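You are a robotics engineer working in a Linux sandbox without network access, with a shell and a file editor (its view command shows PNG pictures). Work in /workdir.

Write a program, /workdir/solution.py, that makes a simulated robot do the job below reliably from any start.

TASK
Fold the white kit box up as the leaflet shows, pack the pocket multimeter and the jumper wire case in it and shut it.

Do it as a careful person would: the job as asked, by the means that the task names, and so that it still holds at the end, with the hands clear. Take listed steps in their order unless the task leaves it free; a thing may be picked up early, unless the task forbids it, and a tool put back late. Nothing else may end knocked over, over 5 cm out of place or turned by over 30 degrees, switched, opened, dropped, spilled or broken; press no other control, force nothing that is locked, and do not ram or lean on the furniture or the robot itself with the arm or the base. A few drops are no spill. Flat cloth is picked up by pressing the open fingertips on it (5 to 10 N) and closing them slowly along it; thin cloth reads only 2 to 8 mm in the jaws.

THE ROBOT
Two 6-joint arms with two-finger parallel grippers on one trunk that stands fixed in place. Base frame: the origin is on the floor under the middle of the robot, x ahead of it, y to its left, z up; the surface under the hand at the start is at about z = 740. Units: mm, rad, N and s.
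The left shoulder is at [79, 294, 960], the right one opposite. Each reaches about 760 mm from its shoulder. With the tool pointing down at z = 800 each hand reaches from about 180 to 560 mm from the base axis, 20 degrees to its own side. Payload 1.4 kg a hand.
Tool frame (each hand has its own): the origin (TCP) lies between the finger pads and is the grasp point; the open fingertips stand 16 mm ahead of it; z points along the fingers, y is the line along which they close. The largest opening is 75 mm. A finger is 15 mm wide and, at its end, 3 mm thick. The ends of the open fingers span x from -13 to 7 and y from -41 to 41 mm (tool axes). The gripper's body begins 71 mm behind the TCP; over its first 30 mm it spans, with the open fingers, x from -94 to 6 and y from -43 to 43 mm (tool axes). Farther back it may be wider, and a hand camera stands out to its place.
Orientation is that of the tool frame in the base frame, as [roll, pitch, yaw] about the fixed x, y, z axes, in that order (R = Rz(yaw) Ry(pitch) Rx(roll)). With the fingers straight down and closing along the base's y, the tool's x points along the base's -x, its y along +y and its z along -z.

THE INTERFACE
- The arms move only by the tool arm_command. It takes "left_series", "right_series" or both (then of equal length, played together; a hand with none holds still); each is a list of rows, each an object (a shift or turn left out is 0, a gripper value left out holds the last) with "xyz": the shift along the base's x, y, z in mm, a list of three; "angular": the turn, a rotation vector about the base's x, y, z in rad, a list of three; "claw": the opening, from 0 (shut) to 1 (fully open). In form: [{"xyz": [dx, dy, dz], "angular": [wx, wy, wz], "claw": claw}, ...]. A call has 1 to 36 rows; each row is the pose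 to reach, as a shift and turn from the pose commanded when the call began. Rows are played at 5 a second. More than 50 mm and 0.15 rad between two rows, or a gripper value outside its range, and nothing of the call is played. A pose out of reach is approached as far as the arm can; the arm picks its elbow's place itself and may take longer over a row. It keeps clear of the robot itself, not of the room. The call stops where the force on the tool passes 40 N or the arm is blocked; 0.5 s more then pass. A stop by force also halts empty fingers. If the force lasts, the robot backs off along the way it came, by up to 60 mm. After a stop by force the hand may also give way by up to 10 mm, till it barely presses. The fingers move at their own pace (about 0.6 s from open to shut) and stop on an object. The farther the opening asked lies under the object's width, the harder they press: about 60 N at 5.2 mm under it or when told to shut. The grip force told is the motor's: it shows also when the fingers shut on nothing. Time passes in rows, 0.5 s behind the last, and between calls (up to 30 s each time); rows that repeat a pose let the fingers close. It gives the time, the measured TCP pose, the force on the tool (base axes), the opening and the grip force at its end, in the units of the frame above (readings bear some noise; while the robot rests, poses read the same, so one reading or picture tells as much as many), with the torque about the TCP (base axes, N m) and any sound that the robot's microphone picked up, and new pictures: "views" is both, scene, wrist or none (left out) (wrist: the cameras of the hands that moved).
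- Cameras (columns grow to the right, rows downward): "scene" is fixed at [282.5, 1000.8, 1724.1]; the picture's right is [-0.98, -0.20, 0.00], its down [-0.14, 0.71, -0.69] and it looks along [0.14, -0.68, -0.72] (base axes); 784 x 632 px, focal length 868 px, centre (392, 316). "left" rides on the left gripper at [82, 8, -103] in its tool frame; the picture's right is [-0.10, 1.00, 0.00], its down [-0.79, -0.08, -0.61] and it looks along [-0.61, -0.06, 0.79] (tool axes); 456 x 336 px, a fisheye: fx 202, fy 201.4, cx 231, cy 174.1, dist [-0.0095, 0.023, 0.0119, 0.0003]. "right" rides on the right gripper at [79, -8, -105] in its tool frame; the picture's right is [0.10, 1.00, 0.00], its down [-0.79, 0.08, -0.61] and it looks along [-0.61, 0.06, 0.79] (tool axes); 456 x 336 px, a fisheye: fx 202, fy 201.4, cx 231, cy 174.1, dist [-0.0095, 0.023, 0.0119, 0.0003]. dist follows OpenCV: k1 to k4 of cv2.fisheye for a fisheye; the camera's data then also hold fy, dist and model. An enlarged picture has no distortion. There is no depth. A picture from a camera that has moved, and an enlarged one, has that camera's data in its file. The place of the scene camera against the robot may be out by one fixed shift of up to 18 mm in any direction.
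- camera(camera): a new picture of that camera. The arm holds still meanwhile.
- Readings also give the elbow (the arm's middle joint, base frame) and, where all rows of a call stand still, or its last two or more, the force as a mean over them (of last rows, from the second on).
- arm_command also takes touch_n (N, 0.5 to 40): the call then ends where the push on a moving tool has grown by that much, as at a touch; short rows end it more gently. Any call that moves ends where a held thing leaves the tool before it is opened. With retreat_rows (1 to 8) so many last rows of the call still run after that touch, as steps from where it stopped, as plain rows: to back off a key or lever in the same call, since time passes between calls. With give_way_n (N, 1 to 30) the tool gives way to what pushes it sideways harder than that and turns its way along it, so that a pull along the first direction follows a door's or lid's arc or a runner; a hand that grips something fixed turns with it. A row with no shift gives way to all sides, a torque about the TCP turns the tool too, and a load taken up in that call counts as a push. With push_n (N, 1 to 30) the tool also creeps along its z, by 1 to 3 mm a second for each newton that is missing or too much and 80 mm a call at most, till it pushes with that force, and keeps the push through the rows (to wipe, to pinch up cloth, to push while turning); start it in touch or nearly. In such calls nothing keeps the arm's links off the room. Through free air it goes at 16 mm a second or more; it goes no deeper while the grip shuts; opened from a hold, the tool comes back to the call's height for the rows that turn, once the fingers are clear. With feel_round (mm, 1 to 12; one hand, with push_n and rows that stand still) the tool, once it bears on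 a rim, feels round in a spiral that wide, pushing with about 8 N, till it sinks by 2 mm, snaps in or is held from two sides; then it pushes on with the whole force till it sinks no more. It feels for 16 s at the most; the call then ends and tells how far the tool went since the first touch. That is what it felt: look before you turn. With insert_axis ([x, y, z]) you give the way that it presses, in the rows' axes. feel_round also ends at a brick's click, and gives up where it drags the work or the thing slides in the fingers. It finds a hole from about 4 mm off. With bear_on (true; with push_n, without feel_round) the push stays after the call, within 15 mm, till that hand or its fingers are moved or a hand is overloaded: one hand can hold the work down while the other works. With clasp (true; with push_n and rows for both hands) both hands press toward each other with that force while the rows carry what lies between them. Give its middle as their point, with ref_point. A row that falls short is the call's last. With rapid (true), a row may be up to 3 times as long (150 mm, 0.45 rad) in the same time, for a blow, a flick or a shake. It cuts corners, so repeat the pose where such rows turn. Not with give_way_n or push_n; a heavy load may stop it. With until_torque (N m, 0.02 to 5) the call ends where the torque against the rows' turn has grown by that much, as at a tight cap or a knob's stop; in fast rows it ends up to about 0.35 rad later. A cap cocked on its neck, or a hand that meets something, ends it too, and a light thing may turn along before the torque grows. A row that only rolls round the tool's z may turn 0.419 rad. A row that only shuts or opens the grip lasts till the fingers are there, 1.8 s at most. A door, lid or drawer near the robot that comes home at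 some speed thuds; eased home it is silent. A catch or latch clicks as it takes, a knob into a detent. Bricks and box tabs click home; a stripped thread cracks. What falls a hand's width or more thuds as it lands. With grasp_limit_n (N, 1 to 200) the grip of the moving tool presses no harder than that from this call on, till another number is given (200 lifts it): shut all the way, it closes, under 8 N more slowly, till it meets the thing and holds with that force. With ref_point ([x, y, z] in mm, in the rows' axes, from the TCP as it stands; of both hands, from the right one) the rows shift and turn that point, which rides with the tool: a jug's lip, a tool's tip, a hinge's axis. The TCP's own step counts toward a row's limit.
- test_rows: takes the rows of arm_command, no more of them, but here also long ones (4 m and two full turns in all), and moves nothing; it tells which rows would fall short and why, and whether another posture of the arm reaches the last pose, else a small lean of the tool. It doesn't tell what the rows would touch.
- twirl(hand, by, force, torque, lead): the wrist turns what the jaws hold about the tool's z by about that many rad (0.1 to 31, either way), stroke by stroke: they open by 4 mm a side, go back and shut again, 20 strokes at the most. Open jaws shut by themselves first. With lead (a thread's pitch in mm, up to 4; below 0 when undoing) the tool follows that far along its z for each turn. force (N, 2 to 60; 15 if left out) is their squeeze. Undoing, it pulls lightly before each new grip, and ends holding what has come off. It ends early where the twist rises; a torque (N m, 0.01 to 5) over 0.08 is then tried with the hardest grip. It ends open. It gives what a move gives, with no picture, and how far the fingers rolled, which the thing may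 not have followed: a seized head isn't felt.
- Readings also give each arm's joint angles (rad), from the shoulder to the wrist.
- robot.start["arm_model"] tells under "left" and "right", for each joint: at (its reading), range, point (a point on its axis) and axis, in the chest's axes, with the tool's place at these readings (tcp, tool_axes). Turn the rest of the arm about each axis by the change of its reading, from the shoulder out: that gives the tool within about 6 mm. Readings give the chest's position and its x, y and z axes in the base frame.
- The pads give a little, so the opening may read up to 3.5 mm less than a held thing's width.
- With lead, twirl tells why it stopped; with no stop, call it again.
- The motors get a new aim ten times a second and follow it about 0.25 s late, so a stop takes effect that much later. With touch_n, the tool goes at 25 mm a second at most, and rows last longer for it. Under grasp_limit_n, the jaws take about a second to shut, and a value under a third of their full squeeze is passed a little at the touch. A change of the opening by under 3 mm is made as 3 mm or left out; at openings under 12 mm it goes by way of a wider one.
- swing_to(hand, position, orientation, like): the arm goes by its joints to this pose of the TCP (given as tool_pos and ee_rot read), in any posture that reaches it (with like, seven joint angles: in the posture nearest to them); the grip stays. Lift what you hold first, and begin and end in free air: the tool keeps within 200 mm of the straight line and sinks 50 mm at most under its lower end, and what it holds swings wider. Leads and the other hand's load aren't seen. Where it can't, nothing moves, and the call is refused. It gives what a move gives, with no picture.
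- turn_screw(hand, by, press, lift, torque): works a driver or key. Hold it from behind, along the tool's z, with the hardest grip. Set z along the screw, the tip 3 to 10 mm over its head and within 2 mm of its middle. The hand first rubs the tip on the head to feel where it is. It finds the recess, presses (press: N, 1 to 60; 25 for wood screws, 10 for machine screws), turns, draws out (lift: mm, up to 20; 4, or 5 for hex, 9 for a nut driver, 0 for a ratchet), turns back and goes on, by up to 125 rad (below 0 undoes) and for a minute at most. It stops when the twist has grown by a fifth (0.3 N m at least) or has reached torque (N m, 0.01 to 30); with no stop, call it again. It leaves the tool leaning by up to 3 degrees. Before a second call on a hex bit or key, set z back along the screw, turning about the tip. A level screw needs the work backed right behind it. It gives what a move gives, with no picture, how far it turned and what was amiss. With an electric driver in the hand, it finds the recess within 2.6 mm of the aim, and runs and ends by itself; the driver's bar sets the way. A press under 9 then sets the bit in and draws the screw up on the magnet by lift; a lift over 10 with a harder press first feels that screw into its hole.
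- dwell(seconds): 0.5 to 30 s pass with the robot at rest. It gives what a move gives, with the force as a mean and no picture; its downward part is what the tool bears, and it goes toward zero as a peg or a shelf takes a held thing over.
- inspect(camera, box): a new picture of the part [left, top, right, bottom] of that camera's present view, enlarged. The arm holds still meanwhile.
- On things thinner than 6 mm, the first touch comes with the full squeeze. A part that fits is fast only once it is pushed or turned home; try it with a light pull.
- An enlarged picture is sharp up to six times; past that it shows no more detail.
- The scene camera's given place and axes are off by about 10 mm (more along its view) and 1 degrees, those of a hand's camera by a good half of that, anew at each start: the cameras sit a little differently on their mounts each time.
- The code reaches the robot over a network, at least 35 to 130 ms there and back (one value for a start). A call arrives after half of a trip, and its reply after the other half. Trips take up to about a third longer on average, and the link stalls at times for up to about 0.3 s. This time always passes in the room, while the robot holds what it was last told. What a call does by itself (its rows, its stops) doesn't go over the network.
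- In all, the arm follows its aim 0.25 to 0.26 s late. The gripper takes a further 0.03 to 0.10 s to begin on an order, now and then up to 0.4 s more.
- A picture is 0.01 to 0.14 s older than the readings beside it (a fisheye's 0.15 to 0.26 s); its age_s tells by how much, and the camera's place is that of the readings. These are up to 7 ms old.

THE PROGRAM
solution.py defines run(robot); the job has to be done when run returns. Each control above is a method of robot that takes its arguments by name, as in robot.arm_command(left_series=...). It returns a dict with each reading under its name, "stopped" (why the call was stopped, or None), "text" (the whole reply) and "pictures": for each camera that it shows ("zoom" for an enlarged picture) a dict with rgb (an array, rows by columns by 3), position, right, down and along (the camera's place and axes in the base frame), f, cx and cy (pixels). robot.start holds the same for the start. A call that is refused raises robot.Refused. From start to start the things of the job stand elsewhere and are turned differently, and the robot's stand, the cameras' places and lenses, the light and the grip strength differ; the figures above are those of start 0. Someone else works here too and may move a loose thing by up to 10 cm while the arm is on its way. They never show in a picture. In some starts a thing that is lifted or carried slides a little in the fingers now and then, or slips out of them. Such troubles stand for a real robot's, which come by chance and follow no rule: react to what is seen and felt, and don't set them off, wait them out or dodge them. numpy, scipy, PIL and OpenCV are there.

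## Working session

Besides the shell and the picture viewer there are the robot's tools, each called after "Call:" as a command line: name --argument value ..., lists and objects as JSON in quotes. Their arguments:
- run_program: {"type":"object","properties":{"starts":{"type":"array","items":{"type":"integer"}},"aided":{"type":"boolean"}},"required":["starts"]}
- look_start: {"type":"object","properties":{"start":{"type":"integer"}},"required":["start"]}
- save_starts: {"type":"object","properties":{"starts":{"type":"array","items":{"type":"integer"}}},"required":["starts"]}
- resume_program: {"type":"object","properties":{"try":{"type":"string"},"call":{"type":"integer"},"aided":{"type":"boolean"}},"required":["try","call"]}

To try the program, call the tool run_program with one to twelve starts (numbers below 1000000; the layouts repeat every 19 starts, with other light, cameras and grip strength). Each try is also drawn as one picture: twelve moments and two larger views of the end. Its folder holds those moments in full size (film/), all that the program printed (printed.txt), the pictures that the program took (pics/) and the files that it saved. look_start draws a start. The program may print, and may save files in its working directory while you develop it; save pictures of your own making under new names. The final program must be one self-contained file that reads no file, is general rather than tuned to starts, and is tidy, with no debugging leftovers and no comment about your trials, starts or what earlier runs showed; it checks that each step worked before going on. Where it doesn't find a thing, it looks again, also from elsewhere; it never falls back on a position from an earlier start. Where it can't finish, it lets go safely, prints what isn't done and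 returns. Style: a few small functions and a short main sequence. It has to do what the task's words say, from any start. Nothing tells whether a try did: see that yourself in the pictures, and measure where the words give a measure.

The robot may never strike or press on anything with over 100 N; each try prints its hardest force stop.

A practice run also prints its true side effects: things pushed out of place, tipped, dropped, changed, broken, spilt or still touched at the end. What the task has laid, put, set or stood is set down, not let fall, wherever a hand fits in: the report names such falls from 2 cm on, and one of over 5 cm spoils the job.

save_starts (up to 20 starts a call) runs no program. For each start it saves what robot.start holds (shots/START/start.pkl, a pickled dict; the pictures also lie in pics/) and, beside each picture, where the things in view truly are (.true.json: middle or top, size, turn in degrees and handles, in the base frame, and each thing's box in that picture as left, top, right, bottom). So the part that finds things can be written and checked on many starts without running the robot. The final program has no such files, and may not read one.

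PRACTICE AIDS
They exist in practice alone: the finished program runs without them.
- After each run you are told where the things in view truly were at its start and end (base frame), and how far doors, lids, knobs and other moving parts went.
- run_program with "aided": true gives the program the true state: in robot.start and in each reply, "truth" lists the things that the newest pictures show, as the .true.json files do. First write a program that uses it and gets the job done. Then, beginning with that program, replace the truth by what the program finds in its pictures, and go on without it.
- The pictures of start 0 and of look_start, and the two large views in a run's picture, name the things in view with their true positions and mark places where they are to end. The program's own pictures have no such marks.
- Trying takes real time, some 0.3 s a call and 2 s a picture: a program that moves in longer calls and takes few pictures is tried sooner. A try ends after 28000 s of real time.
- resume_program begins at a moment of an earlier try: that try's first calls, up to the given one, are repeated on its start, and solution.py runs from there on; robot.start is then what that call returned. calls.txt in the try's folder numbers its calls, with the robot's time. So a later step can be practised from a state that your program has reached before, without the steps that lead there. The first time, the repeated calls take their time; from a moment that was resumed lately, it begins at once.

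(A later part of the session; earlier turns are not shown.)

```bash
cd /workdir; cat src/a_geometry.py src/b_motion.py
```

```text
import contextlib
import itertools
import re
from typing import NamedTuple

import cv2
import numpy as np
from scipy.linalg import block_diag
from scipy.optimize import least_squares
from scipy.spatial.distance import cdist
from scipy.spatial.transform import Rotation

X, Y, Z = np.eye(3)
TABLE = 740.0
HANDS = ('left', 'right')


class Failed(Exception):
    """A step did not work."""


class NoRoom(Failed):
    """The arms cannot do a step where the things lie now."""


# ---------------------------------------------------------------- poses

def unit(v):
    return np.asarray(v, float) / np.linalg.norm(v)


def cross(a, b):
    return np.array([a[1] * b[2] - a[2] * b[1], a[2] * b[0] - a[0] * b[2], a[0] * b[1] - a[1] * b[0]])


def rotation(vector):
    return cv2.Rodrigues(np.asarray(vector, float))[0]


def rotvec(matrix):
    return Rotation.from_matrix(matrix).as_rotvec()


def pose(axes=np.eye(3), place=(0, 0, 0)):
    T = np.eye(4)
    T[:3, :3], T[:3, 3] = axes, place
    return T


def inverse(T):
    return pose(T[:3, :3].T, -T[:3, :3].T @ T[:3, 3])


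def apply(T, points):
    return np.asarray(points, float) @ T[:3, :3].T + T[:3, 3]


def shift(*offset):
    return pose(place=offset)


def turn(axis, degrees, about=(0, 0, 0)):
    R = rotation(np.radians(degrees) * np.asarray(axis, float))
    return pose(R, about - R @ about)


def on_table(x, y, yaw):
    return shift(x, y, TABLE) @ turn(Z, yaw)


def heading(T):
    return np.degrees(np.arctan2(T[1, 0], T[0, 0]))


def blend(A, B, share):
    turned = rotation(rotvec(B[:3, :3] @ A[:3, :3].T) * share)
    return pose(turned @ A[:3, :3], A[:3, 3] + (B[:3, 3] - A[:3, 3]) * share)


def ray(degrees):
    return np.array([np.cos(np.radians(degrees)), np.sin(np.radians(degrees)), 0])


def pointing(azimuth, tilt, roll):
    """Tool axes: the fingers point down, with the wrist tilted toward the azimuth."""
    return (turn(ray(azimuth + 90), tilt) @ turn(Z, azimuth + roll) @ turn(Y, 180))[:3, :3]


# ---------------------------------------------------------------- the arms

SIDE = {'left': 1, 'right': -1}
UPPER_ARM, FOREARM, FOREARM_BEND, WRIST_LINK, HAND_LENGTH, HAND_OFFSET = 264.0, 252.2, 0.2402, 74.1, 166.0, 44.5
JOINT_RANGE = np.array([[-2.58, 3.01], [-1.53, 2.05], [0.45, 3.05], [-1.535, 1.535], [0.04, 3.10], [-2.05, 2.05]])
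JOINT_STIFFNESS = np.array([70, 70, 70, 10, 10, 10]) * 1e3  # N mm per rad
TIP = np.array([-1.5, 0, 16])  # between the fingertips, in the tool frame
WIDEST = 75.0
FIRM = 55  # a limit on the squeeze that lets the gripper use its whole strength, in N


def shoulder(hand):
    return np.array([60, 300 * SIDE[hand], 960.0])


def joints_for(hand, T):
    """Joint angles for a tool pose. The elbow is stretched, and so out of its range, where the pose is too far."""
    x, z = T[:3, 0], T[:3, 2]
    wrist = T[:3, 3] - HAND_LENGTH * z - HAND_OFFSET * x - shoulder(hand)
    outward = unit(wrist * (1, 1, 0))
    across = cross(Z, outward)
    link = unit(z - (z @ across) * across)
    fore = wrist - WRIST_LINK * link
    reach, height = fore @ outward - 20, fore[2]
    cosine = (reach ** 2 + height ** 2 - UPPER_ARM ** 2 - FOREARM ** 2) / (2 * UPPER_ARM * FOREARM)
    elbow = np.arccos(np.clip(cosine, -1, 1))
    lift = np.arctan2(reach, height) - np.arctan2(FOREARM * np.sin(elbow), UPPER_ARM + FOREARM * np.cos(elbow))
    pitch = np.arctan2(link @ outward, link[2]) % (2 * np.pi)
    x0 = cross(across, link)
    return np.array([-SIDE[hand] * np.arctan2(outward[1], outward[0]), lift, elbow + FOREARM_BEND,
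                     pitch - lift - elbow - FOREARM_BEND, np.pi / 2 + SIDE[hand] * np.arcsin(z @ across),
                     -SIDE[hand] * np.arctan2(x @ cross(z, x0), x @ x0)])


def chain(hand, q):
    """The tool pose at these joint angles, with the joints' axes and a point on each."""
    side = SIDE[hand]
    outward = np.array([np.cos(q[0]), -side * np.sin(q[0]), 0])
    across = cross(Z, outward)
    upper, fore, link = (outward * np.sin(a) + Z * np.cos(a) for a in (q[1], q[1] + q[2] - FOREARM_BEND, q[1:4].sum()))
    points = shoulder(hand) + np.cumsum(
        [0 * Z, 20 * outward, UPPER_ARM * upper, FOREARM * fore, WRIST_LINK * link, 0 * Z], 0)
    z = link * np.sin(q[4]) - side * across * np.cos(q[4])
    x0 = cross(across, link)
    x = x0 * np.cos(q[5]) - side * cross(z, x0) * np.sin(q[5])
    T = pose(np.array([x, cross(z, x), z]).T, points[5] + HAND_LENGTH * z + HAND_OFFSET * x)
    return T, np.array([-side * Z, across, across, across, -side * x0, -side * z]), points


def footing(hand, errors):
    """How an arm's foot is displaced. Its errors are six joint angles, a shift and two tilts."""
    return shift(*shoulder(hand) + errors[6:9]) @ pose(rotation([*errors[9:], 0])) @ shift(*-shoulder(hand))


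def true_pose(hand, reading, errors):
    return footing(hand, errors) @ chain(hand, joints_for(hand, reading) + errors[:6])[0]


FINGER_BALLS = np.array([(x, radius, z, radius) for z, radius, xs in (
    (14.4, 1.6, (-7, -1.5, 4)), (6, 2.6, (-11, -4, 3)), (-3, 3.6, (-16, -7, 2.5)), (-14, 4.8, (-23, -11, 1)),
    (-27, 6.2, (-32, -16, 0)), (-42, 8, (-50, -25, -2)), (-58, 11, (-85, -65, -45, -25, -4))) for x in xs])
HAND_BALLS = np.array([(x, y, -80, 10) for x in (-85, -58, -31, -4) for y in (-34, 0, 34)]
                      + [(-44.5, 0, z, 31) for z in (-112, -140, -170)] + [(-82, 0, -100, 15), (92, 0, -115, 20)]
                      + [(x, 0, -115, 10) for x in (0, 25, 50)])
FINGERTIP_BALLS = 24  # so many of the first balls are the part of the fingers that works on things
GRIPPER_BALLS = 2 * len(FINGER_BALLS) + len(HAND_BALLS)


def arm_fingers(width):
    finger = FINGER_BALLS + (0, width / 2, 0, 0)
    return np.hstack([finger, finger * (1, -1, 1, 1)]).reshape(-1, 4)


def arm_balls(hand, q, width):
    """The arm as balls (x, y, z, radius), from the fingertips to the shoulder."""
    T, axes, points = chain(hand, q)
    balls = np.vstack([arm_fingers(width), HAND_BALLS])
    balls[:, :3] = apply(T, balls[:, :3])
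    motor = SIDE[hand] * axes[4]
    links = [(*points[4] + 42 * motor, 33), (*points[4] + 65 * motor, 33),
             (*(points[3] + points[4]) / 2 + 38 * motor, 30), (*points[3], 40), (*points[2], 50)]
    links += [(*points[3] + (points[2] - points[3]) * s, 36) for s in (0.16, 0.32, 0.48, 0.64, 0.8)]
    links += [(*points[2] + (points[1] - points[2]) * s, 38) for s in (0.2, 0.4, 0.6)]
    return np.vstack([balls, links])


class Block(NamedTuple):
    name: str
    frame: np.ndarray
    low: tuple
    high: tuple

    def gaps(self, balls):
        local = (balls[:, :3] - self.frame[:3, 3]) @ self.frame[:3, :3]
        beyond = np.maximum(self.low - local, local - self.high)
        return np.linalg.norm(np.maximum(beyond, 0), axis=1) + np.minimum(beyond.max(1), 0) - balls[:, 3]

    def grown(self, margin):
        return self._replace(low=np.subtract(self.low, margin), high=np.add(self.high, margin))

    def covers(self, eye, points):
        """Whether the block lies on the lines of sight from the eye through these points."""
        start, ways = apply(inverse(self.frame), eye), (points - eye) @ self.frame[:3, :3] + 1e-9
        a, b = (self.low - start) / ways, (self.high - start) / ways
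        return np.maximum(np.minimum(a, b).max(-1), 0) < np.maximum(a, b).min(-1)


STAND = (Block('beam', pose(), (-110, -430, 790), (140, 430, 880)), Block('pole', pose(), (-90, -40, 0), (-10, 40, 1800)))
TABLE_TOP = Block('table', pose(), (0, -2000, 0), (2000, 2000, TABLE))


# ---------------------------------------------------------------- the box
# Its frame lies under the middle of the base: y points to the lid, x to the right side.

CARD = 3.0


def mirrored(outline):
    return [(-x, y) for x, y in outline[::-1]]


def symmetric(half):
    return half + mirrored(half)


class Panel(NamedTuple):
    parent: str
    axis: tuple
    pivot: tuple
    outline: list


SIDE_WALL = [(96.6, -78.2), (143.5, -78.2), (143.5, 78.2), (96.6, 78.2)]
FRONT_EAR = [(98.8, -78.2), (98.8, -137.1), (131.0, -137.1), (141.4, -116.5), (141.4, -78.2)]
BACK_EAR = [(99.5, 78.2), (141.5, 78.2), (141.5, 112.7), (131.2, 132.4), (99.5, 132.4)]
WING = [(91.8, 134.8), (98.3, 136), (106.7, 141.2), (113.6, 149), (122.4, 163.3), (129.9, 178.5), (129.9, 259.9),
        (91.8, 275.3)]
SLOT = [(34.7, -76.8), (70.9, -76.8), (70.9, -72.5), (34.7, -72.5)]
PANELS = {
    'base': Panel(None, None, None, symmetric([(96.6, -81.6), (96.6, 81.6)])),
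    'right side': Panel('base', -Y, (96.6, 0), SIDE_WALL),
    'left side': Panel('base', Y, (-96.6, 0), mirrored(SIDE_WALL)),
    'right front ear': Panel('right side', -X, (96.6, -78.2), FRONT_EAR),
    'left front ear': Panel('left side', -X, (-96.6, -78.2), mirrored(FRONT_EAR)),
    'right back ear': Panel('right side', X, (96.6, 78.2), BACK_EAR),
    'left back ear': Panel('left side', X, (-96.6, 78.2), mirrored(BACK_EAR)),
    'front wall': Panel('base', -X, (0, -81.6), symmetric([(97, -128.5), (97, -81.6)])),
    'wall top': Panel('front wall', -X, (0, -128.5), symmetric([(93, -135.3), (93, -128.5)])),
    'inner wall': Panel('wall top', -X, (0, -135.3), symmetric(
        [(35.5, -179), (37, -182), (69, -182), (70.5, -179), (89.7, -179), (92.8, -135.3)])),
    'back wall': Panel('base', X, (0, 81.6), symmetric([(96.4, 81.6), (96.4, 128.7)])),
    'lid': Panel('back wall', X, (0, 128.7), symmetric([(92.5, 128.7), (92.5, 281.7)])),
    'right lid wing': Panel('lid', -Y, (91.8, 281.7), WING),
    'left lid wing': Panel('lid', Y, (-91.8, 281.7), mirrored(WING)),
    'lid flap': Panel('lid', X, (0, 281.7), symmetric([(86.5, 281.7), (75, 320)])),
}


class Box:
    """Where the box lies and how far each crease is folded, in degrees."""

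    def __init__(self, frame, angles=None):
        self.frame = frame
        self.angles = {**dict.fromkeys(list(PANELS)[1:], 0.0), **(angles or {})}
        self.frames = {'base': frame}
        for name, angle in self.angles.items():
            panel = PANELS[name]
            self.frames[name] = self.frames[panel.parent] @ turn(panel.axis, angle, np.r_[panel.pivot, CARD / 2])

    def folded(self, angles):
        return Box(self.frame, {**self.angles, **angles})

    def crease(self, name):
        """A crease's frame: x runs out along the unfolded panel, y is the way it folds, z is its axis."""
        panel = PANELS[name]
        return self.frames[panel.parent] @ pose(np.array([cross(Z, panel.axis), Z, panel.axis]).T,
                                                (*panel.pivot, CARD / 2))

    def blocks(self, moving=()):
        """The panels as obstacles, but for the moving ones and what hangs on them."""
        left_out, blocks = set(moving), []
        for name, panel in PANELS.items():
            if name in left_out or panel.parent in left_out:
                left_out.add(name)
            else:
                blocks.append(Block(name, self.frames[name], (*np.min(panel.outline, 0), 0),
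                                    (*np.max(panel.outline, 0), CARD)))
        return blocks

    def sweep(self, name, angles):
        """The blocks that a panel and what hangs on it pass through as it is folded to these angles."""
        fixed = {block.name for block in self.blocks([name])}
        return [block for angle in angles for block in self.folded({name: angle}).blocks() if block.name not in fixed]


# ---------------------------------------------------------------- what is believed

ARM_ERRORS = np.r_[np.radians([0, 0.5, 0.4, 0, 0, 0]), 0, 0, -4, np.radians([0, -1.1])]
ARM_DOUBTS = np.r_[np.radians([0.4, 0.6, 0.6, 2.5, 1.5, 3]), 10, 2.5, 3, np.radians([0.25, 0.4])]
JOINT_SLACK = np.radians([0.12, 0.12, 0.12, 0.3, 0.3, 0.3])  # what differs from one posture to the next
ARM_PART, PLACE_PART = {'left': slice(0, 11), 'right': slice(11, 22)}, [22, 23, 24]
CREASE_PART = {name: 25 + k for k, name in enumerate(list(PANELS)[1:])}


def believed_box(values):
    return Box(on_table(*values[PLACE_PART]), {name: values[k] for name, k in CREASE_PART.items()})


class Belief:
    """The arms' errors, the box's place and the creases' angles, as a mean and its covariance."""

    def __init__(self):
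        self.update(np.r_[ARM_ERRORS, ARM_ERRORS, np.zeros(17)],
                    np.diag(np.r_[ARM_DOUBTS, ARM_DOUBTS, np.full(17, 0.2)] ** 2))

    def update(self, mean, spread):
        self.mean, self.spread, self.box = mean, spread, believed_box(mean)

    def errors(self, hand):
        return self.mean[ARM_PART[hand]].copy()

    def reset(self, parts, values, doubts):
        mean, spread = self.mean.copy(), self.spread.copy()
        mean[parts] = values
        spread[parts, :] = spread[:, parts] = 0
        spread[parts, parts] = np.square(doubts)
        self.update(mean, spread)

    def expect(self, angles, doubt=8):
        self.reset([CREASE_PART[name] for name in angles], list(angles.values()), doubt)

    def loosen(self):
        """Allow for the box having slid a little, and for its folds having crept."""
        self.spread += np.diag(np.r_[np.zeros(22), 3, 3, 1, 0.015 * self.mean[25:]] ** 2)


# ---------------------------------------------------------------- moving

class Step(NamedTuple):
    """Where a hand is truly to be, how wide open, and with what force it is to push there."""
    pose: np.ndarray
    width: float
    force: np.ndarray = np.zeros(3)
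    at: np.ndarray = TIP

    def moved(self, offset):
        return self._replace(pose=shift(*offset) @ self.pose)

    def lifted(self, height):
        return Step(shift(0, 0, height) @ self.pose, self.width, at=self.at)

    def back(self, distance):
        return Step(self.pose @ shift(0, 0, -distance), self.width)

    def toward(self, other, share):
        return Step(blend(self.pose, other.pose, share),
                    *(a + (b - a) * share for a, b in zip(self[1:], other[1:])))


def other(hand):
    return HANDS[hand == 'left']


def parked(hand):
    return Step(chain(hand, np.array([-0.6, 0.0, 1.55, 1.3, np.pi / 2, 0]))[0], WIDEST)


def stride(A, B, pace):
    """How many rows it takes from one pose to the next at so many mm a row."""
    angle = np.linalg.norm(rotvec(B[:3, :3] @ A[:3, :3].T))
    return max(np.linalg.norm(B[:3, 3] - A[:3, 3]), 310 * angle) / pace


def apart(bulk, other_bulk):
    """The room between two arms, the lesser of that in their true and in their commanded postures."""
    pairs = zip(*(b[:, :, FINGERTIP_BALLS:].reshape(2, -1, 4) for b in (bulk, other_bulk)))
    return min((cdist(a[:, :3], b[:, :3]) - a[:, 3:] - b[:, 3]).min() for a, b in pairs) - 8


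class Arm:
    def __init__(self, hand, reply):
        self.hand = hand
        self.errors = ARM_ERRORS
        self.mount = None  # the camera's frame in the tool's
        self.trim = np.zeros(6)  # what is added to the command against the joints' friction
        self.read(reply)
        self.command = self.reading
        self.step = Step(self.pose, WIDEST)

    def read(self, reply):
        turned = Rotation.from_euler('xyz', reply[self.hand + '_ee_rot']).as_matrix()
        self.reading = pose(turned, reply[self.hand + '_tool_pos'])
        self.width, self.joints = reply[self.hand + '_gripper_width'], reply[self.hand + '_joint angles']

    @property
    def pose(self):
        return true_pose(self.hand, self.reading, self.errors)

    def strain(self, step):
        """How far the soft joints give under the step's force, and what share that is of the most they may give."""
        if not step.force.any():
            return np.zeros(6), 0
        T, axes, points = chain(self.hand, joints_for(self.hand, step.pose))
        levers = np.cross(axes, apply(T, step.at) - points)
        give = levers @ step.force / JOINT_STIFFNESS
        share = max(np.linalg.norm(give @ levers) / 142, np.linalg.norm(give @ axes) / 0.41, np.abs(give).max() / 0.26)
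        return give / max(share, 1), share

    def aim(self, step):
        """The joint angles to command so that the arm truly rests at the step's pose under the step's force."""
        q = joints_for(self.hand, inverse(footing(self.hand, self.errors)) @ step.pose)
        return q - self.errors[:6] + self.strain(step)[0]

    def command_for(self, step):
        return chain(self.hand, self.aim(step) + self.trim)[0]

    def postures(self, steps):
        """The joint angles at the steps: as they truly will be, and as they are commanded."""
        return np.array([[joints_for(self.hand, step.pose) for step in steps], [self.aim(step) for step in steps]])

    def bulk(self, steps, postures=None, width=None):
        return np.array([[arm_balls(self.hand, q, width or step.width) for q, step in zip(angles, steps)]
                         for angles in (self.postures(steps) if postures is None else postures)])


class Rig:
    """The robot's two arms and what they must keep clear of."""

    def __init__(self, robot):
        self.robot = robot
        self.arms = {hand: Arm(hand, robot.start) for hand in HANDS}
        self.belief = Belief()
        self.things = {}  # blocks, by name
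        self.faces = {}  # the patterns on the items' tops
        self.astray = set()  # the items that have to be looked for
        self.table = None  # the corners of its top
        self.worker = 'left'  # the hand that last came to the box
        self.clicks = 0

    @property
    def box(self):
        return self.belief.box

    def note(self, reply):
        for arm in self.arms.values():
            arm.read(reply)
        self.clicks += ''.join(re.findall('heard.*', reply['text'])).count('click')
        debug_reply(self, reply)
        return reply

    def wait(self, seconds):
        self.note(self.robot.dwell(seconds=seconds))

    def play(self, hand, steps, pace=10, rest=0, squeeze=None):
        """Lead a hand through the steps at so many mm a row. Returns what a stop has left of them."""
        arm, rows = self.arms[hand], []
        last, command = arm.step, arm.command
        for step in steps:
            count = int(max(stride(last.pose, step.pose, pace), stride(command, arm.command_for(step), pace))) + 1
            for i in range(count):
                between = last.toward(step, (i + 1) / count)
                aim = arm.command_for(between)
                parts = int(stride(command, aim, 45)) + 1
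                rows += [(blend(command, aim, (k + 1) / parts), between) for k in range(parts)]
                command = aim
            last = step
        rows += rows[-1:] * rest
        options = {'grasp_limit_n': squeeze} if squeeze else {}
        for first in range(0, len(rows), 36):
            part = rows[first:first + 36]
            series = [{'xyz': (T[:3, 3] - arm.command[:3, 3]).tolist(),
                       'angular': rotvec(T[:3, :3] @ arm.command[:3, :3].T).tolist(),
                       'claw': float(np.clip(step.width / WIDEST, 0, 1))} for T, step in part]
            reply = self.note(self.robot.arm_command(**{hand + '_series': series}, **options))
            arm.command, arm.step = part[-1]
            if reply['stopped'] or 'out of reach' in reply['text']:
                debug_stop(self, hand, reply, part)
                row = re.search(r'row (\d+)', reply['stopped'] or '')
                left = [step for _, step in rows[first + (min(int(row[1]), len(part)) - 1 if row else 0):]]
                self.anchor(hand)
                arm.step = Step(arm.pose, left[0].width)
                return left
        return []

    def anchor(self, hand):
        """After a stop the commanded pose is not known. Command the pose that is read."""
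        arm = self.arms[hand]
        arm.command, arm.trim = arm.reading, np.zeros(6)
        with contextlib.suppress(self.robot.Refused):
            self.note(self.robot.swing_to(
                hand=hand, position=arm.reading[:3, 3].tolist(), like=list(arm.joints),
                orientation=Rotation.from_matrix(arm.reading[:3, :3]).as_euler('xyz').tolist()))

    def move(self, hand, steps, **options):
        """As play, but it takes the way up again after a jolt."""
        for _ in range(3):
            steps = self.play(hand, steps, **options)
            if not steps:
                return
        raise Failed(f'the {hand} hand is held up')

    def settle(self, hand, within=1.0):
        """Lead the command on till the hand has truly come to its step."""
        arm = self.arms[hand]
        for _ in range(3):
            if stride(arm.pose, arm.step.pose, within) < 1:
                break
            arm.trim = np.clip(arm.trim + joints_for(hand, arm.step.pose) - joints_for(hand, arm.pose), -0.15, 0.15)
            self.move(hand, [arm.step], pace=20, rest=1)

    def grip(self, hand, width, squeeze=FIRM):
        self.move(hand, [self.arms[hand].step._replace(width=width)], rest=2, squeeze=squeeze)
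        return self.arms[hand].width

    def clearance(self, hand, steps, box=None, moving=(), working=True, mate=None, but=(), also=()):
        """The least room, in mm, that the arm has at these steps from its joints' ends and from all around."""
        arm, rest = self.arms[hand], self.arms[other(hand)]
        postures = arm.postures(steps)
        angles = postures.reshape(-1, 6)
        room = {'joints': 150 * np.minimum(angles - JOINT_RANGE[:, 0], JOINT_RANGE[:, 1] - angles).min()}
        room['strain'] = np.interp(max(arm.strain(step)[1] for step in steps), (0.9, 1.1, 1.45, 2), (25, 6, 0, -30))
        if min(room.values()) > -10:
            both = arm.bulk(steps, postures)
            room['arm'] = apart(both, rest.bulk([rest.step]) if mate is None else mate)
            wide = arm.bulk(steps, postures, WIDEST).reshape(-1, 4)
            room['stand'] = min(block.gaps(wide).min() - 20 for block in STAND)
            bulk = both[0, :, FINGERTIP_BALLS if working else 0:].reshape(-1, 4)
            for block in [TABLE_TOP, *(box or self.box).blocks(moving), *also]:
                room[block.name] = min(2 * block.gaps(bulk).min(), room.get(block.name, np.inf))
            for name, block in self.things.items():
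                if name not in but:
                    room[name] = block.gaps(both[0].reshape(-1, 4)).min() - 8
        self.tightest = min(room, key=room.get)
        return room[self.tightest]

    def alone(self, hand, steps, **options):
        """The clearance with the other arm parked."""
        return self.clearance(hand, steps, mate=self.arms[other(hand)].bulk([parked(other(hand))]), **options)

    def let_go(self, hand):
        """If a hand is pressing on something, lift it off."""
        step = self.arms[hand].step
        if step.force.any():
            self.give_way(other(hand), [step.lifted(60)])
            self.move(hand, [step.lifted(0), step.lifted(60)], pace=20)

    def give_way(self, hand, steps):
        """Park a hand if it is idle and in the way of the other one's steps. Returns whether it was."""
        in_way = self.idle(hand) and apart(self.arms[other(hand)].bulk(steps), self.arms[hand].bulk([self.arms[hand].step])) < 12
        if in_way:
            self.move(hand, self.way_to(hand, parked(hand))[0], pace=42)
        return in_way

    def way_to(self, hand, goal):
        """The lowest way through free air that has room enough, or else the one with the most, and that room."""
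        start = self.arms[hand].step
        ends = min(self.clearance(hand, [start, goal], working=False), 16)
        home, best = joints_for(hand, parked(hand).pose), (None, -np.inf)
        for lift, homeward in sorted(itertools.product((0, 50, 100, 150), (0, 0.3, 0.6, 1)), key=lambda w: w[0] + 200 * w[1]):
            a, b = (joints_for(hand, step.moved(lift * Z).pose) for step in (start, goal))
            middle = (a + b) / 2 * (1 - homeward) + home * homeward
            arc = [*np.linspace(a, middle, 6, endpoint=False), *np.linspace(middle, b, 7)]
            way = [Step(chain(hand, q)[0], goal.width) for q in arc]
            way = [start.moved(lift / 2 * Z)] + way + [goal.moved(lift / 2 * Z), goal]
            best = max(best, (way, self.clearance(hand, way, working=False)), key=lambda pair: pair[1])
            if best[1] > ends - 2:
                break
        return thinned([start] + best[0], 40), best[1]

    def travel(self, hand, goal):
        """Bring a hand to a step through free air."""
        self.let_go(hand)
        arm = self.arms[hand]
        arm.trim, arm.errors = np.zeros(6), self.belief.errors(hand)
        way, room = self.way_to(hand, goal)
        if self.give_way(other(hand), way):
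            way, room = self.way_to(hand, goal)
        debug_travel(self, hand, way, room)
        self.move(hand, way, pace=42)

    def idle(self, hand):
        return not self.arms[hand].step.force.any()

    def park(self, hand):
        if stride(self.arms[hand].step.pose, parked(hand).pose, 10) > 1:
            self.travel(hand, parked(hand))


def thinned(steps, pace):
    """The steps after the first, without those that lie less than a row apart."""
    kept = steps[:1]
    for step, following in zip(steps[1:], steps[2:]):
        if stride(kept[-1].pose, following.pose, pace) > 1:
            kept.append(step)
    return kept[1:] + steps[-1:]


def best_of(what, options, room_of):
    """The option that leaves the most room, less what it costs. Options are pairs of cost and choice."""
    best = (-np.inf, -np.inf, None)
    for cost, option in sorted(options, key=lambda pair: pair[0]):
        if 20 - cost <= best[0]:
            break
        room = room_of(option)
        merit = np.interp(room, (-100, -2, 0, 6, 20), (-2000, -1000, -30, 6, 20)) - cost
        if merit > best[0]:
            best = merit, room, option
    debug_plan(what, best[2], room_of)
    if best[1] < -2:
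        raise NoRoom(f'no room to {what}')
    return best[2]
```

```bash
cd /workdir; cat src/c_vision.py
```

```text
# ---------------------------------------------------------------- seeing

class Picture:
    """What a hand's fisheye camera shows. Its frame is where the camera is taken to be."""

    def __init__(self, rig, hand):
        rig.wait(0.5)
        data = rig.robot.camera(camera=hand)['pictures'][hand]
        self.hand, self.readings = hand, {h: (arm.reading, arm.width) for h, arm in rig.arms.items()}
        self.rgb = cv2.GaussianBlur(data['rgb'].astype('f4'), (0, 0), 0.6)
        _, self.table_level, blue = np.median(np.vstack([self.rgb[greenness(*self.rgb.T).T > 0.9], (62, 90, 83)]), 0)
        self.rgb[..., 2] *= 0.92 * self.table_level / blue
        self.focal, self.centre = np.array([data['f'], data['fy']]), np.array([data['cx'], data['cy']]) - 0.5
        self.distortion = np.r_[data['dist'][::-1], 1]
        axes = Rotation.from_matrix(np.array([data['right'], data['down'], data['along']]).T).as_matrix()
        self.frame = pose(axes, data['position'])
        self.mount = inverse(rig.arms[hand].reading) @ self.frame
        self.errors = None  # of its arm in this posture, once they are known

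    def place(self, rig, errors=None):
        """Work out where the camera was, and what of the arms stood in its view."""
        balls, errors = [], self.errors if errors is None else errors
        for hand, (reading, width) in self.readings.items():
            T = true_pose(hand, reading, errors if hand == self.hand and errors is not None else rig.belief.errors(hand))
            balls.append(arm_balls(hand, joints_for(hand, T), width))
            if hand == self.hand:
                self.frame = T @ rig.arms[hand].mount
                balls[-1] = balls[-1][:GRIPPER_BALLS - 4]
        self.eye, self.balls = self.frame[:3, 3], np.vstack(balls) + (0, 0, 0, 3)
        return self

    def pixels(self, points, frame=None):
        local = apply(inverse(self.frame if frame is None else frame), points)
        radius = np.hypot(local[..., :1], local[..., 1:2]) + 1e-9
        angle = np.minimum(np.arctan2(radius, local[..., 2:]), 1.5)
        return self.centre + self.focal * local[..., :2] / radius * angle * np.polyval(self.distortion, angle ** 2)

    def within(self, pixels):
        return (np.abs(pixels - (228, 168)) < (226, 166)).all(-1) & (np.linalg.norm(pixels - self.centre, axis=-1) < 222)

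    def shows(self, points):
        far, centres = np.linalg.norm(points - self.eye, axis=-1, keepdims=True), self.balls[:, :3] - self.eye
        depth = (points - self.eye) / far @ centres.T
        hidden = ((centres ** 2).sum(1) - depth ** 2 < self.balls[:, 3] ** 2) & (depth > 0) & (depth < far)
        return self.within(self.pixels(points)) & ~hidden.any(-1)

    def colours(self, pixels):
        """Red, green and blue at these pixels."""
        return np.moveaxis(cv2.remap(self.rgb, pixels.astype('f4'), None, cv2.INTER_LINEAR), -1, 0) * self.within(pixels)

    def whiteness(self, red, green, blue):
        return (1 - greenness(red, green, blue)) * (red > 0.6 * self.table_level)


def greenness(red, green, blue):
    """1 on the table, 0 on anything grey, white or blue."""
    return np.clip(((green - red) / (green + red + 1) - 0.03) / 0.08, 0, 1) * (blue < 1.15 * green)


FINGER_MARKS = np.array([(4.5, -39.4, 13.9), (6.5, -61.0, -63.0), (4.5, 39.4, 13.9), (2.8, 62.5, -69.6)])  # left hand


def mounting(pictures):
    """How a camera sits on its hand, from where the open fingers' tips and outer corners show.

    The fingers are what stays dark in all the pictures."""
    first = pictures[0]
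    light = np.max([p.rgb[..., 1] + 3 * np.maximum(p.rgb[..., 1] - p.rgb[..., 0], 0) for p in pictures], 0)
    light = cv2.resize(light, None, fx=4, fy=4)
    finger, around = np.percentile(light[560:1200, 320:1520], (15, 75))
    parts = cv2.connectedComponents(np.uint8(light < 0.6 * finger + 0.4 * around))[1]
    dark = (np.argwhere(parts[:1160] == parts[-1, 920])[:, ::-1] - 1.5) / 4
    marks = FINGER_MARKS if first.hand == 'left' else FINGER_MARKS[[2, 3, 0, 1]] * (1, -1, 1)
    seen = []
    for side, way in ((-1, (0, -1)), (-1, (-1, 0)), (1, (0, -1)), (1, (1, 0))):
        half = dark[side * (dark[:, 0] - first.centre[0]) > 0]
        seen.append(half[half @ way > (half @ way).max() - 1.5].mean(0))

    def mount(x):
        return first.mount @ pose(rotation(0.008 * x[:3]), 7 * x[3:])

    fit = least_squares(lambda x: np.r_[(first.pixels(marks, mount(x)) - seen).ravel() / 0.4, x], np.zeros(6))
    debug(' mount', first.hand, fit.cost, fit.x)
    return mount(fit.x) if fit.cost < 25 else None


def drawn_blank():
    """The flat blank at two cells a mm: each cell holds the number of its panel, from 1, or 0."""
    sheet = np.zeros((1100, 700), np.uint8)
    for number, panel in enumerate(PANELS.values(), 1):
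        cv2.fillPoly(sheet, [np.int32((panel.outline + SHEET_CORNER) * 32)], number, shift=4)
    return sheet


def blank_edges(spacing=5):
    """Points along the panels' outlines, on both faces: the panel's number, the point, the way along and the way out."""
    edges = []
    for number, panel in enumerate(PANELS.values()):
        sense = np.sign(cv2.contourArea(np.float32(panel.outline), True))
        for a, b in zip(np.array(panel.outline), np.roll(panel.outline, -1, 0)):
            length, along = np.linalg.norm(b - a), np.r_[unit(b - a), 0]
            for distance in np.arange((length / 2 - 2) % spacing + 2, length - 2, spacing):
                edges += [(number, np.r_[a, z] + distance * along, along, sense * cross(along, Z)) for z in (0, CARD)]
    return map(np.array, zip(*edges))


SHEET_CORNER = np.array([175, 210])
SHEET = drawn_blank()
EDGE_PANELS, EDGE_POINTS, EDGE_WAYS, EDGE_NORMALS = blank_edges()


def covered(box, eye, points):
    """Whether the box lies on the lines of sight from the eye through these points."""
    hit = np.zeros(points.shape[:-1], bool)
    for number, frame in enumerate(box.frames.values(), 1):
        start, ways = apply(inverse(frame), eye), (points - eye) @ frame[:3, :3]
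        for height in (0, CARD / 2, CARD):
            far = (height - start[2]) / (ways[..., 2] + 1e-9)
            cells = 2 * (start[:2] + far[..., None] * ways[..., :2] + SHEET_CORNER) + 0.5
            cells = np.clip(cells, 0, (699, 1099)).astype(int)
            hit |= (SHEET[cells[..., 1], cells[..., 0]] == number) & (far > 0)
    return hit


def edge_points(box, edges=slice(None), beside=0):
    frames = np.array(list(box.frames.values()))[EDGE_PANELS[edges]]
    return np.einsum('nij,nj->ni', frames[:, :3, :3], (EDGE_POINTS + beside)[edges]) + frames[:, :3, 3]


def bare(rig, eye, points, but=None):
    """Whether the lines of sight through these points go on to the table, past the things on it."""
    if rig.table is None:
        return np.ones(points.shape[:-1], bool)
    ground = eye + (points - eye) * (eye[2] - TABLE) / np.maximum(eye[2] - points[..., 2:], 1)
    hidden = [block.grown(6).covers(eye, points) for name, block in rig.things.items() if name != but]
    return (on_top(rig.table, ground) > 6) & ~np.any(hidden, 0)


def outline(rig, box, picture):
    """The edge points where the box stands out against the table, with their pixels and the outward normals there."""
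    points, eye = edge_points(box), picture.eye
    faces = (EDGE_POINTS - CARD / 2) * Z
    ways, *sides = (edge_points(box, beside=v) - points for v in (EDGE_WAYS, EDGE_NORMALS, faces))
    outward = np.cross(points - eye, ways)
    square = np.linalg.norm(outward, axis=1) > 0.3 * np.linalg.norm(points - eye, axis=1)
    signs = [np.sign((side * outward).sum(1)) for side in sides]
    outward *= (signs[0] / np.linalg.norm(outward, axis=1))[:, None]
    edges = np.flatnonzero(square & (signs[0] == signs[1]))
    around = points[edges] + np.array([0.7, 2.5, 4])[:, None, None] * outward[edges]
    edges = edges[~covered(box, eye, around).any(0) & picture.shows(around[1]) & bare(rig, eye, around[1])]
    pixels = picture.pixels(points[edges])
    normals = (picture.pixels((points + ways)[edges]) - pixels) @ [[0, -1], [1, 0]]
    normals *= np.sign(((picture.pixels((points + outward)[edges]) - pixels) * normals).sum(1, keepdims=True))
    return edges, pixels, normals / np.linalg.norm(normals, axis=1, keepdims=True)


def card_edges(picture, pixels, normals, reach):
    """How far out along each normal the card gives way to the table, in pixels, and whether it does within reach.

    The card's cut edge is dark, so the change is looked for in hue rather than in brightness."""
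    places = np.arange(-reach.max() - 9, reach.max() + 4, 0.5)
    red, green, blue = picture.colours(pixels[:, None] + places[:, None] * normals[:, None])
    white, table = np.float32(picture.whiteness(red, green, blue)), np.float32(greenness(red, green, blue))
    hue = green - red * np.median(np.r_[green[white > 0.9] / red[white > 0.9], 1])
    white, table = cv2.blur(white, (16, 1)), cv2.blur(table, (4, 1))
    likely = (np.roll(white, 8, 1) > 0.3) & (np.roll(table, 3, 1) < 0.5) & (np.roll(table, -4, 1) > 0.7)
    likely &= np.abs(places) <= reach[:, None]
    rise = np.roll(hue, -2, 1) - np.roll(hue, 2, 1)
    rows, best = np.arange(len(rise)), np.argmax(rise * likely / (1 + (places / reach[:, None]) ** 2), 1)
    before, peak, after = (np.roll(rise, -k, 1)[rows, best] for k in (-1, 0, 1))
    fine = np.clip((before - after) / np.minimum(before - 2 * peak + after, -1e-6) / 4, -0.5, 0.5)
    return places[best] + fine, likely[rows, best] & (peak > 4)


def fit_outline(rig, picture, least=0.5):
    """Correct the belief by the box's outline in a picture. Returns whether at least this share of it was found."""
    belief, hand = rig.belief, picture.hand
    prior = np.r_[belief.mean, np.zeros(6)]
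    spread = block_diag(belief.spread, np.diag(JOINT_SLACK ** 2))
    nudges = np.diag(np.sqrt(np.diag(spread)) / 1000)

    def scene(x):
        errors = x[ARM_PART[hand]] + np.r_[x[-6:], np.zeros(5)]
        return believed_box(x), true_pose(hand, picture.readings[hand][0], errors) @ rig.arms[hand].mount, errors

    x = prior
    for doubt in (3, 3, 2, 1, 0.5, 0.2, 0, 0):
        box, _, errors = scene(x)
        edges, pixels, normals = outline(rig, box, picture.place(rig, errors))
        if len(edges) < 20:
            return False
        slopes = np.array([((picture.pixels(edge_points(box, edges), frame) - pixels) * normals).sum(1) / nudge.sum()
                           for nudge in nudges for box, frame, _ in [scene(x + nudge)]]).T
        reach = np.clip(doubt * np.sqrt((slopes @ spread * slopes).sum(1)), 2.5, 36)
        offsets, found = card_edges(picture, pixels, normals, reach)
        change = np.zeros(len(x))
        for scale in (2, 1, 0.5, 0.25, 0.2):
            weighted = slopes.T * found / (1 + ((offsets - slopes @ change) / (scale * reach)) ** 2)
            certainty = np.linalg.inv(spread) + weighted @ slopes
            change = np.linalg.solve(certainty, weighted @ offsets + np.linalg.solve(spread, prior - x))
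        x = x + change
    fitting = found & (np.abs(offsets - slopes @ change) < 1)
    surprise = np.sqrt((x - prior) @ np.linalg.solve(spread, x - prior))
    debug_fit(picture, pixels, fitting, surprise, offsets - slopes @ change)
    if fitting.mean() < least or surprise > 8:
        return False
    belief.update(x[:-6], np.linalg.inv(certainty)[:-6, :-6])
    picture.errors = scene(x)[2]
    return True


CELL = 3
TABLE_CELLS = np.dstack([*np.mgrid[60:800:CELL, -560:720:CELL], np.full((247, 427), TABLE)])


def table_view(picture):
    """The colours at the table's cells; black where the picture does not show them."""
    shown = cv2.resize(np.uint8(picture.shows(TABLE_CELLS[::4, ::4])), TABLE_CELLS.shape[1::-1]) > 0
    return picture.colours(picture.pixels(TABLE_CELLS)) * shown


def search(pictures, evidence, covers, guess, yaws, size, rim=4):
    """Where on the table a thing's outline matches the evidence best, as x, y and yaw, and how well, up to 1.

    The evidence is 1 for the thing and -1 for the table; covers(frame, eye, points) tells what the thing hides."""
    reach = np.arange(-(size // CELL), size // CELL + 1) * CELL
    points = np.dstack([*np.meshgrid(reach + guess[0], reach + guess[1], indexing='ij'), np.full(2 * reach.shape, TABLE)])
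    ring, best = np.ones((2 * rim + 1,) * 2, np.uint8), (-1, None)
    evidence = [cv2.medianBlur(signs, 5) for signs in evidence]
    for yaw in yaws:
        masks = [np.float32(covers(on_table(*guess[:2], yaw), picture.eye, points)) for picture in pictures]
        match = 1
        for border in (cv2.erode, cv2.dilate):
            patterns = [mask - border(mask, ring) for mask in masks]
            score, seen = (sum(cv2.filter2D(kind(a), -1, kind(b), borderType=cv2.BORDER_CONSTANT)
                               for a, b in zip(evidence, patterns)) for kind in (np.positive, np.abs))
            match = match * np.maximum(score / (seen + np.abs(patterns).sum((1, 2)).max() / 2), 0)
        cell = np.unravel_index(match.argmax(), match.shape)
        best = max(best, (match[cell] ** 0.5, (*TABLE_CELLS[cell][:2], yaw)))
    return best[1], best[0]


def table_outline(pictures):
    """The corners of as much of the table top as has been seen."""
    green = np.uint8(sum(greenness(*table_view(picture)) > 0.9 for picture in pictures) > 0)
    parts, sizes = cv2.connectedComponentsWithStats(cv2.morphologyEx(green, cv2.MORPH_OPEN, np.ones((4, 4))))[1:3]
    return cv2.convexHull(np.float32(TABLE_CELLS[(parts > 0) & (sizes[parts, cv2.CC_STAT_AREA] > 400), :2]))[:, 0]


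def on_top(corners, points):
    """How far the points lie within the table's edges."""
    sides = np.roll(corners, -1, 0) - corners
    inward = sides[:, ::-1] * (-1, 1) / np.linalg.norm(sides, axis=1, keepdims=True)
    return (points[..., :2] @ inward.T - (corners * inward).sum(1)).min(-1)


def white_things(rig, picture, but=None):
    """1 at the table's cells that something white hides, -1 at those that show."""
    colours = table_view(picture.place(rig))
    return np.float32(picture.whiteness(*colours) - greenness(*colours)) * bare(rig, picture.eye, TABLE_CELLS, but)


def find_box(rig, picture, turns):
    """Search a picture for the box, as far as it is believed to be folded, and fit its outline."""
    evidence, angles, before = [white_things(rig, picture)], rig.box.angles, (rig.belief.mean, rig.belief.spread)
    place = rig.belief.mean[PLACE_PART]
    for yaws, rim in ((turns, 7), (np.arange(-3, 4, 2), 4)):
        place, match = search([picture], evidence, lambda frame, eye, points: covered(Box(frame, angles), eye, points),
                              place, place[2] + yaws, 340, rim)
    debug(' box', np.array(place), str(round(match, 2)))
    rig.belief.reset(PLACE_PART, place, (12, 12, 4))
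    if match > 0.15 and fit_outline(rig, picture):
        return True
    rig.belief.update(*before)
    return False


def gauge(rig, picture, name):
    """The angle at which a panel hides just what it does of the table. Where several do, the expected one."""
    evidence, expected = white_things(rig, picture), rig.box.angles[name]
    near = (evidence != 0) & (np.linalg.norm(TABLE_CELLS - rig.box.crease(name)[:3, 3], axis=-1) < 260)
    return max([expected, *range(-18, 121, 6)], key=lambda angle: evidence[near] @ covered(
        rig.box.folded({name: angle}), picture.eye, TABLE_CELLS[near]) - 20 * (angle != expected) - abs(angle - expected) / 5)


def leaflet_at(frame, thickness=150):
    return Block('leaflet', frame @ turn(Y, 27), (0, -210, 0), (thickness, 210, 297))


def find_leaflet(rig, pictures):
    evidence = [white_things(rig, p) * ~covered(rig.box, p.eye, TABLE_CELLS) for p in pictures]
    place = 620, 150, 0
    for turns in (range(-40, 41, 5), range(-6, 7, 2), range(-2, 3)):
        place, match = search(pictures, evidence, lambda frame, eye, points: leaflet_at(frame, 3).covers(eye, points),
                              place, place[2] + np.array(turns), 300)
    debug(' leaflet', np.array(place), round(match, 2))
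    if match > 0.3:
        rig.things['leaflet'] = leaflet_at(on_table(*place))
    return match > 0.3


ITEM_SIZES = {'jumper wire case': (50, 115, 18), 'pocket multimeter': (54, 108, 16)}


def item_at(name, frame):
    width, length, height = ITEM_SIZES[name]
    return Block(name, frame, (-width / 2, -length / 2, 0), (width / 2, length / 2, height))


def find_item(rig, name, pictures):
    """Search the table for an item by its outline. The case is the one with blue on it."""
    evidence, is_case = [], name == 'jumper wire case'
    for picture in pictures:
        red, green, blue = table_view(picture.place(rig))
        bluish = cv2.blur(np.float32((blue > 1.15 * green) & (blue > 1.35 * red)), (35 if is_case else 21,) * 2) > 0.01
        shown = (green > 0) & bare(rig, picture.eye, TABLE_CELLS, name) & ~covered(rig.box, picture.eye, TABLE_CELLS)
        evidence.append(np.float32(1 - 2 * greenness(red, green, blue)) * shown * (bluish == is_case))
    last = rig.things[name].frame if name in rig.things else on_table(450, -200, 0)
    place = *last[:2, 3], heading(last)
    for turns in (range(-90, 90, 10), range(-8, 9, 2), range(-2, 3)):
        place, match = search(pictures, evidence, lambda frame, eye, points: item_at(name, frame).covers(eye, points),
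                              place, place[2] + np.array(turns), 110, rim=3)
    debug(' item', name, np.array(place), round(match, 2))
    if match > 0.47:
        rig.things[name] = item_at(name, on_table(*place))
    return match > 0.47


FACE_CELL = 1.5


def plan_view(picture, frame, size):
    """The pattern that a picture shows in a frame's plane, so far to each side of its origin."""
    x, y = (np.arange(-(half // FACE_CELL), half // FACE_CELL + 1) * FACE_CELL for half in size)
    points = apply(frame, np.dstack(np.meshgrid(x, y, 0, indexing='ij')))
    shades = np.log(np.dstack(picture.colours(picture.pixels(points))) + 20).astype('f4')
    shades += 3 * (shades - shades.mean(-1, keepdims=True))
    return shades - cv2.GaussianBlur(shades, (0, 0), 5)


def face_of(item, picture):
    return plan_view(picture, item.frame @ shift(0, 0, item.high[2]), np.subtract(item.high[:2], 2))


def recognise(item, face, picture, frames, reach):
    """The item in the one of the frames, shifted by up to reach, in which its top looks most like the face; or None."""
    best, found = 0.62, None
    for frame in frames:
        view = plan_view(picture, frame @ shift(0, 0, item.high[2]), np.add(item.high[:2], reach - 2))
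        scores = cv2.matchTemplate(view, face, cv2.TM_CCOEFF_NORMED)
        if scores.max() > best:
            offset = (np.unravel_index(scores.argmax(), scores.shape) - np.array(scores.shape) // 2) * FACE_CELL
            best, found = scores.max(), item._replace(frame=frame @ shift(*offset, 0))
    debug(' recognise', item.name, round(100 * best), found and describe(found.frame))
    return found


def spot(rig, name, picture):
    """Find an item in a picture: in the box by its face, or on the table by its outline."""
    frames = [rig.box.frame @ shift(0, 0, CARD) @ turn(Z, yaw) for yaw in range(0, 360, 4)]
    found = name in rig.faces and recognise(rig.things[name], rig.faces[name], picture.place(rig), frames, 90)
    if found:
        rig.things[name] = found
    return bool(found) or find_item(rig, name, [picture])


def gone(rig, name, picture):
    """Whether a picture shows the table where an item should be."""
    item = rig.things[name]
    points = apply(item.frame, np.mgrid[-0.7:0.7:5j, -0.85:0.85:9j, 1:2].reshape(3, -1).T * item.high)
    return (greenness(*picture.colours(picture.pixels(points)[None])) * picture.shows(points)).mean() > 0.3


SURVEY_VIEWS = (  # the hand, its place and its pointing
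    ('left', (330, 330, 960), (0, 0, 0)), ('left', (370, 100, 970), (180, 20, 180)), ('left', (330, -20, 950), (0, 0, 0)),
    ('left', (330, 120, 900), (0, 0, -90)), ('left', (330, 200, 880), (0, 0, 70)),
    ('right', (330, 50, 880), (0, 0, -30)), ('right', (330, 0, 900), (0, 0, 90)), ('right', (330, -50, 950), (0, 0, 0)),
    ('right', (420, -220, 980), (180, 25, 180)), ('right', (330, -300, 960), (0, 0, 0)))


def survey(rig):
    """Learn how the cameras and the arms stand, and where the blank, the table, the leaflet and the items are."""
    for offset in ((0, 0, 0), (-30, 45, 20), (-30, -45, 20)):
        pictures = []
        rig.belief.reset(PLACE_PART, (380, 100, 0), 100)
        for hand, place, way in SURVEY_VIEWS:
            rig.park(other(hand))
            rig.travel(hand, Step(pose(pointing(*way), np.add(place, offset)), WIDEST))
            pictures.append(Picture(rig, hand))
        for hand, arm in rig.arms.items():
            arm.mount = mounting([picture for picture in pictures if picture.hand == hand])
        if any(arm.mount is None for arm in rig.arms.values()):
            continue
        if not any(find_box(rig, picture, np.arange(-48, 49, 6)) for picture in pictures):
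            continue
        for picture in pictures:
            fit_outline(rig, picture)
        rig.table = table_outline([picture.place(rig) for picture in pictures[:3] + pictures[-3:]])
        if find_leaflet(rig, pictures[:3]) and all([find_item(rig, name, pictures[-3:]) for name in ITEM_SIZES]):
            return
    raise Failed('not all the things could be found')


def vantage(rig, hand, target, distance):
    """Bring a hand's camera to where it sees the target past the fingers, and take a picture."""
    options = []
    for azimuth, tilt, share in itertools.product((90, 125, 160, 55), (0, 15, 30), (1, 0.8)):
        axes = pointing(heading(rig.box.frame) + SIDE[hand] * azimuth, tilt, 180)
        sight = np.array([80, 0, -104]) + distance * share * np.array([-0.21, 0, 0.98])
        options.append((abs(azimuth - 90) / 10 + tilt / 5 + 20 * (1 - share), Step(pose(axes, target - axes @ sight), WIDEST)))
    room = rig.alone if rig.idle(other(hand)) else rig.clearance
    rig.travel(hand, best_of('look', options, lambda step: room(hand, [step], working=False)))
    return Picture(rig, hand)


def overview(rig, names=()):
    """Look at the box from above, find it anew and read the angles of the named creases. Returns the picture."""
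    middle = 0.7 * np.mean([np.mean(PANELS[name].outline, 0)[1] for name in names] or [60])
    for hand in (rig.worker, other(rig.worker)):
        try:
            picture = vantage(rig, hand, apply(rig.box.frame, (0, middle, 0)), 330)
        except NoRoom:
            continue
        rig.belief.loosen()
        if fit_outline(rig, picture, 0.75) or find_box(rig, picture, np.arange(-30, 31, 6)):
            rig.belief.expect({name: gauge(rig, picture, name) for name in names}, 5)
            if fit_outline(rig, picture):
                return picture
        rig.park(hand)
    raise Failed('the box is not to be seen')


def look(rig, hand):
    """Correct the belief, and this hand's aim, by a picture from where the hand stands."""
    picture = Picture(rig, hand)
    rig.belief.loosen()
    if not fit_outline(rig, picture):
        raise Failed('the box is not where it was')
    rig.arms[hand].errors = picture.errors
    debug_look(rig, picture)
    for name in ITEM_SIZES:
        if gone(rig, name, picture):
            rig.astray.add(name)
            raise Failed(f'the {name} is not where it was')


def seek(rig, name):
    """Look for an item where it was last, and then in the box and over the rest of the table."""
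    last = rig.things[name].frame[:3, 3]
    places = ((420, -250), (540, -200), (300, -300), (400, -100))
    for target in (last, rig.box.frame[:3, 3], *((x, y, TABLE) for x, y in places)):
        with contextlib.suppress(NoRoom):
            if spot(rig, name, vantage(rig, 'right', target, 300)):
                return rig.astray.discard(name)
    raise Failed(f'the {name} is not to be seen')
```

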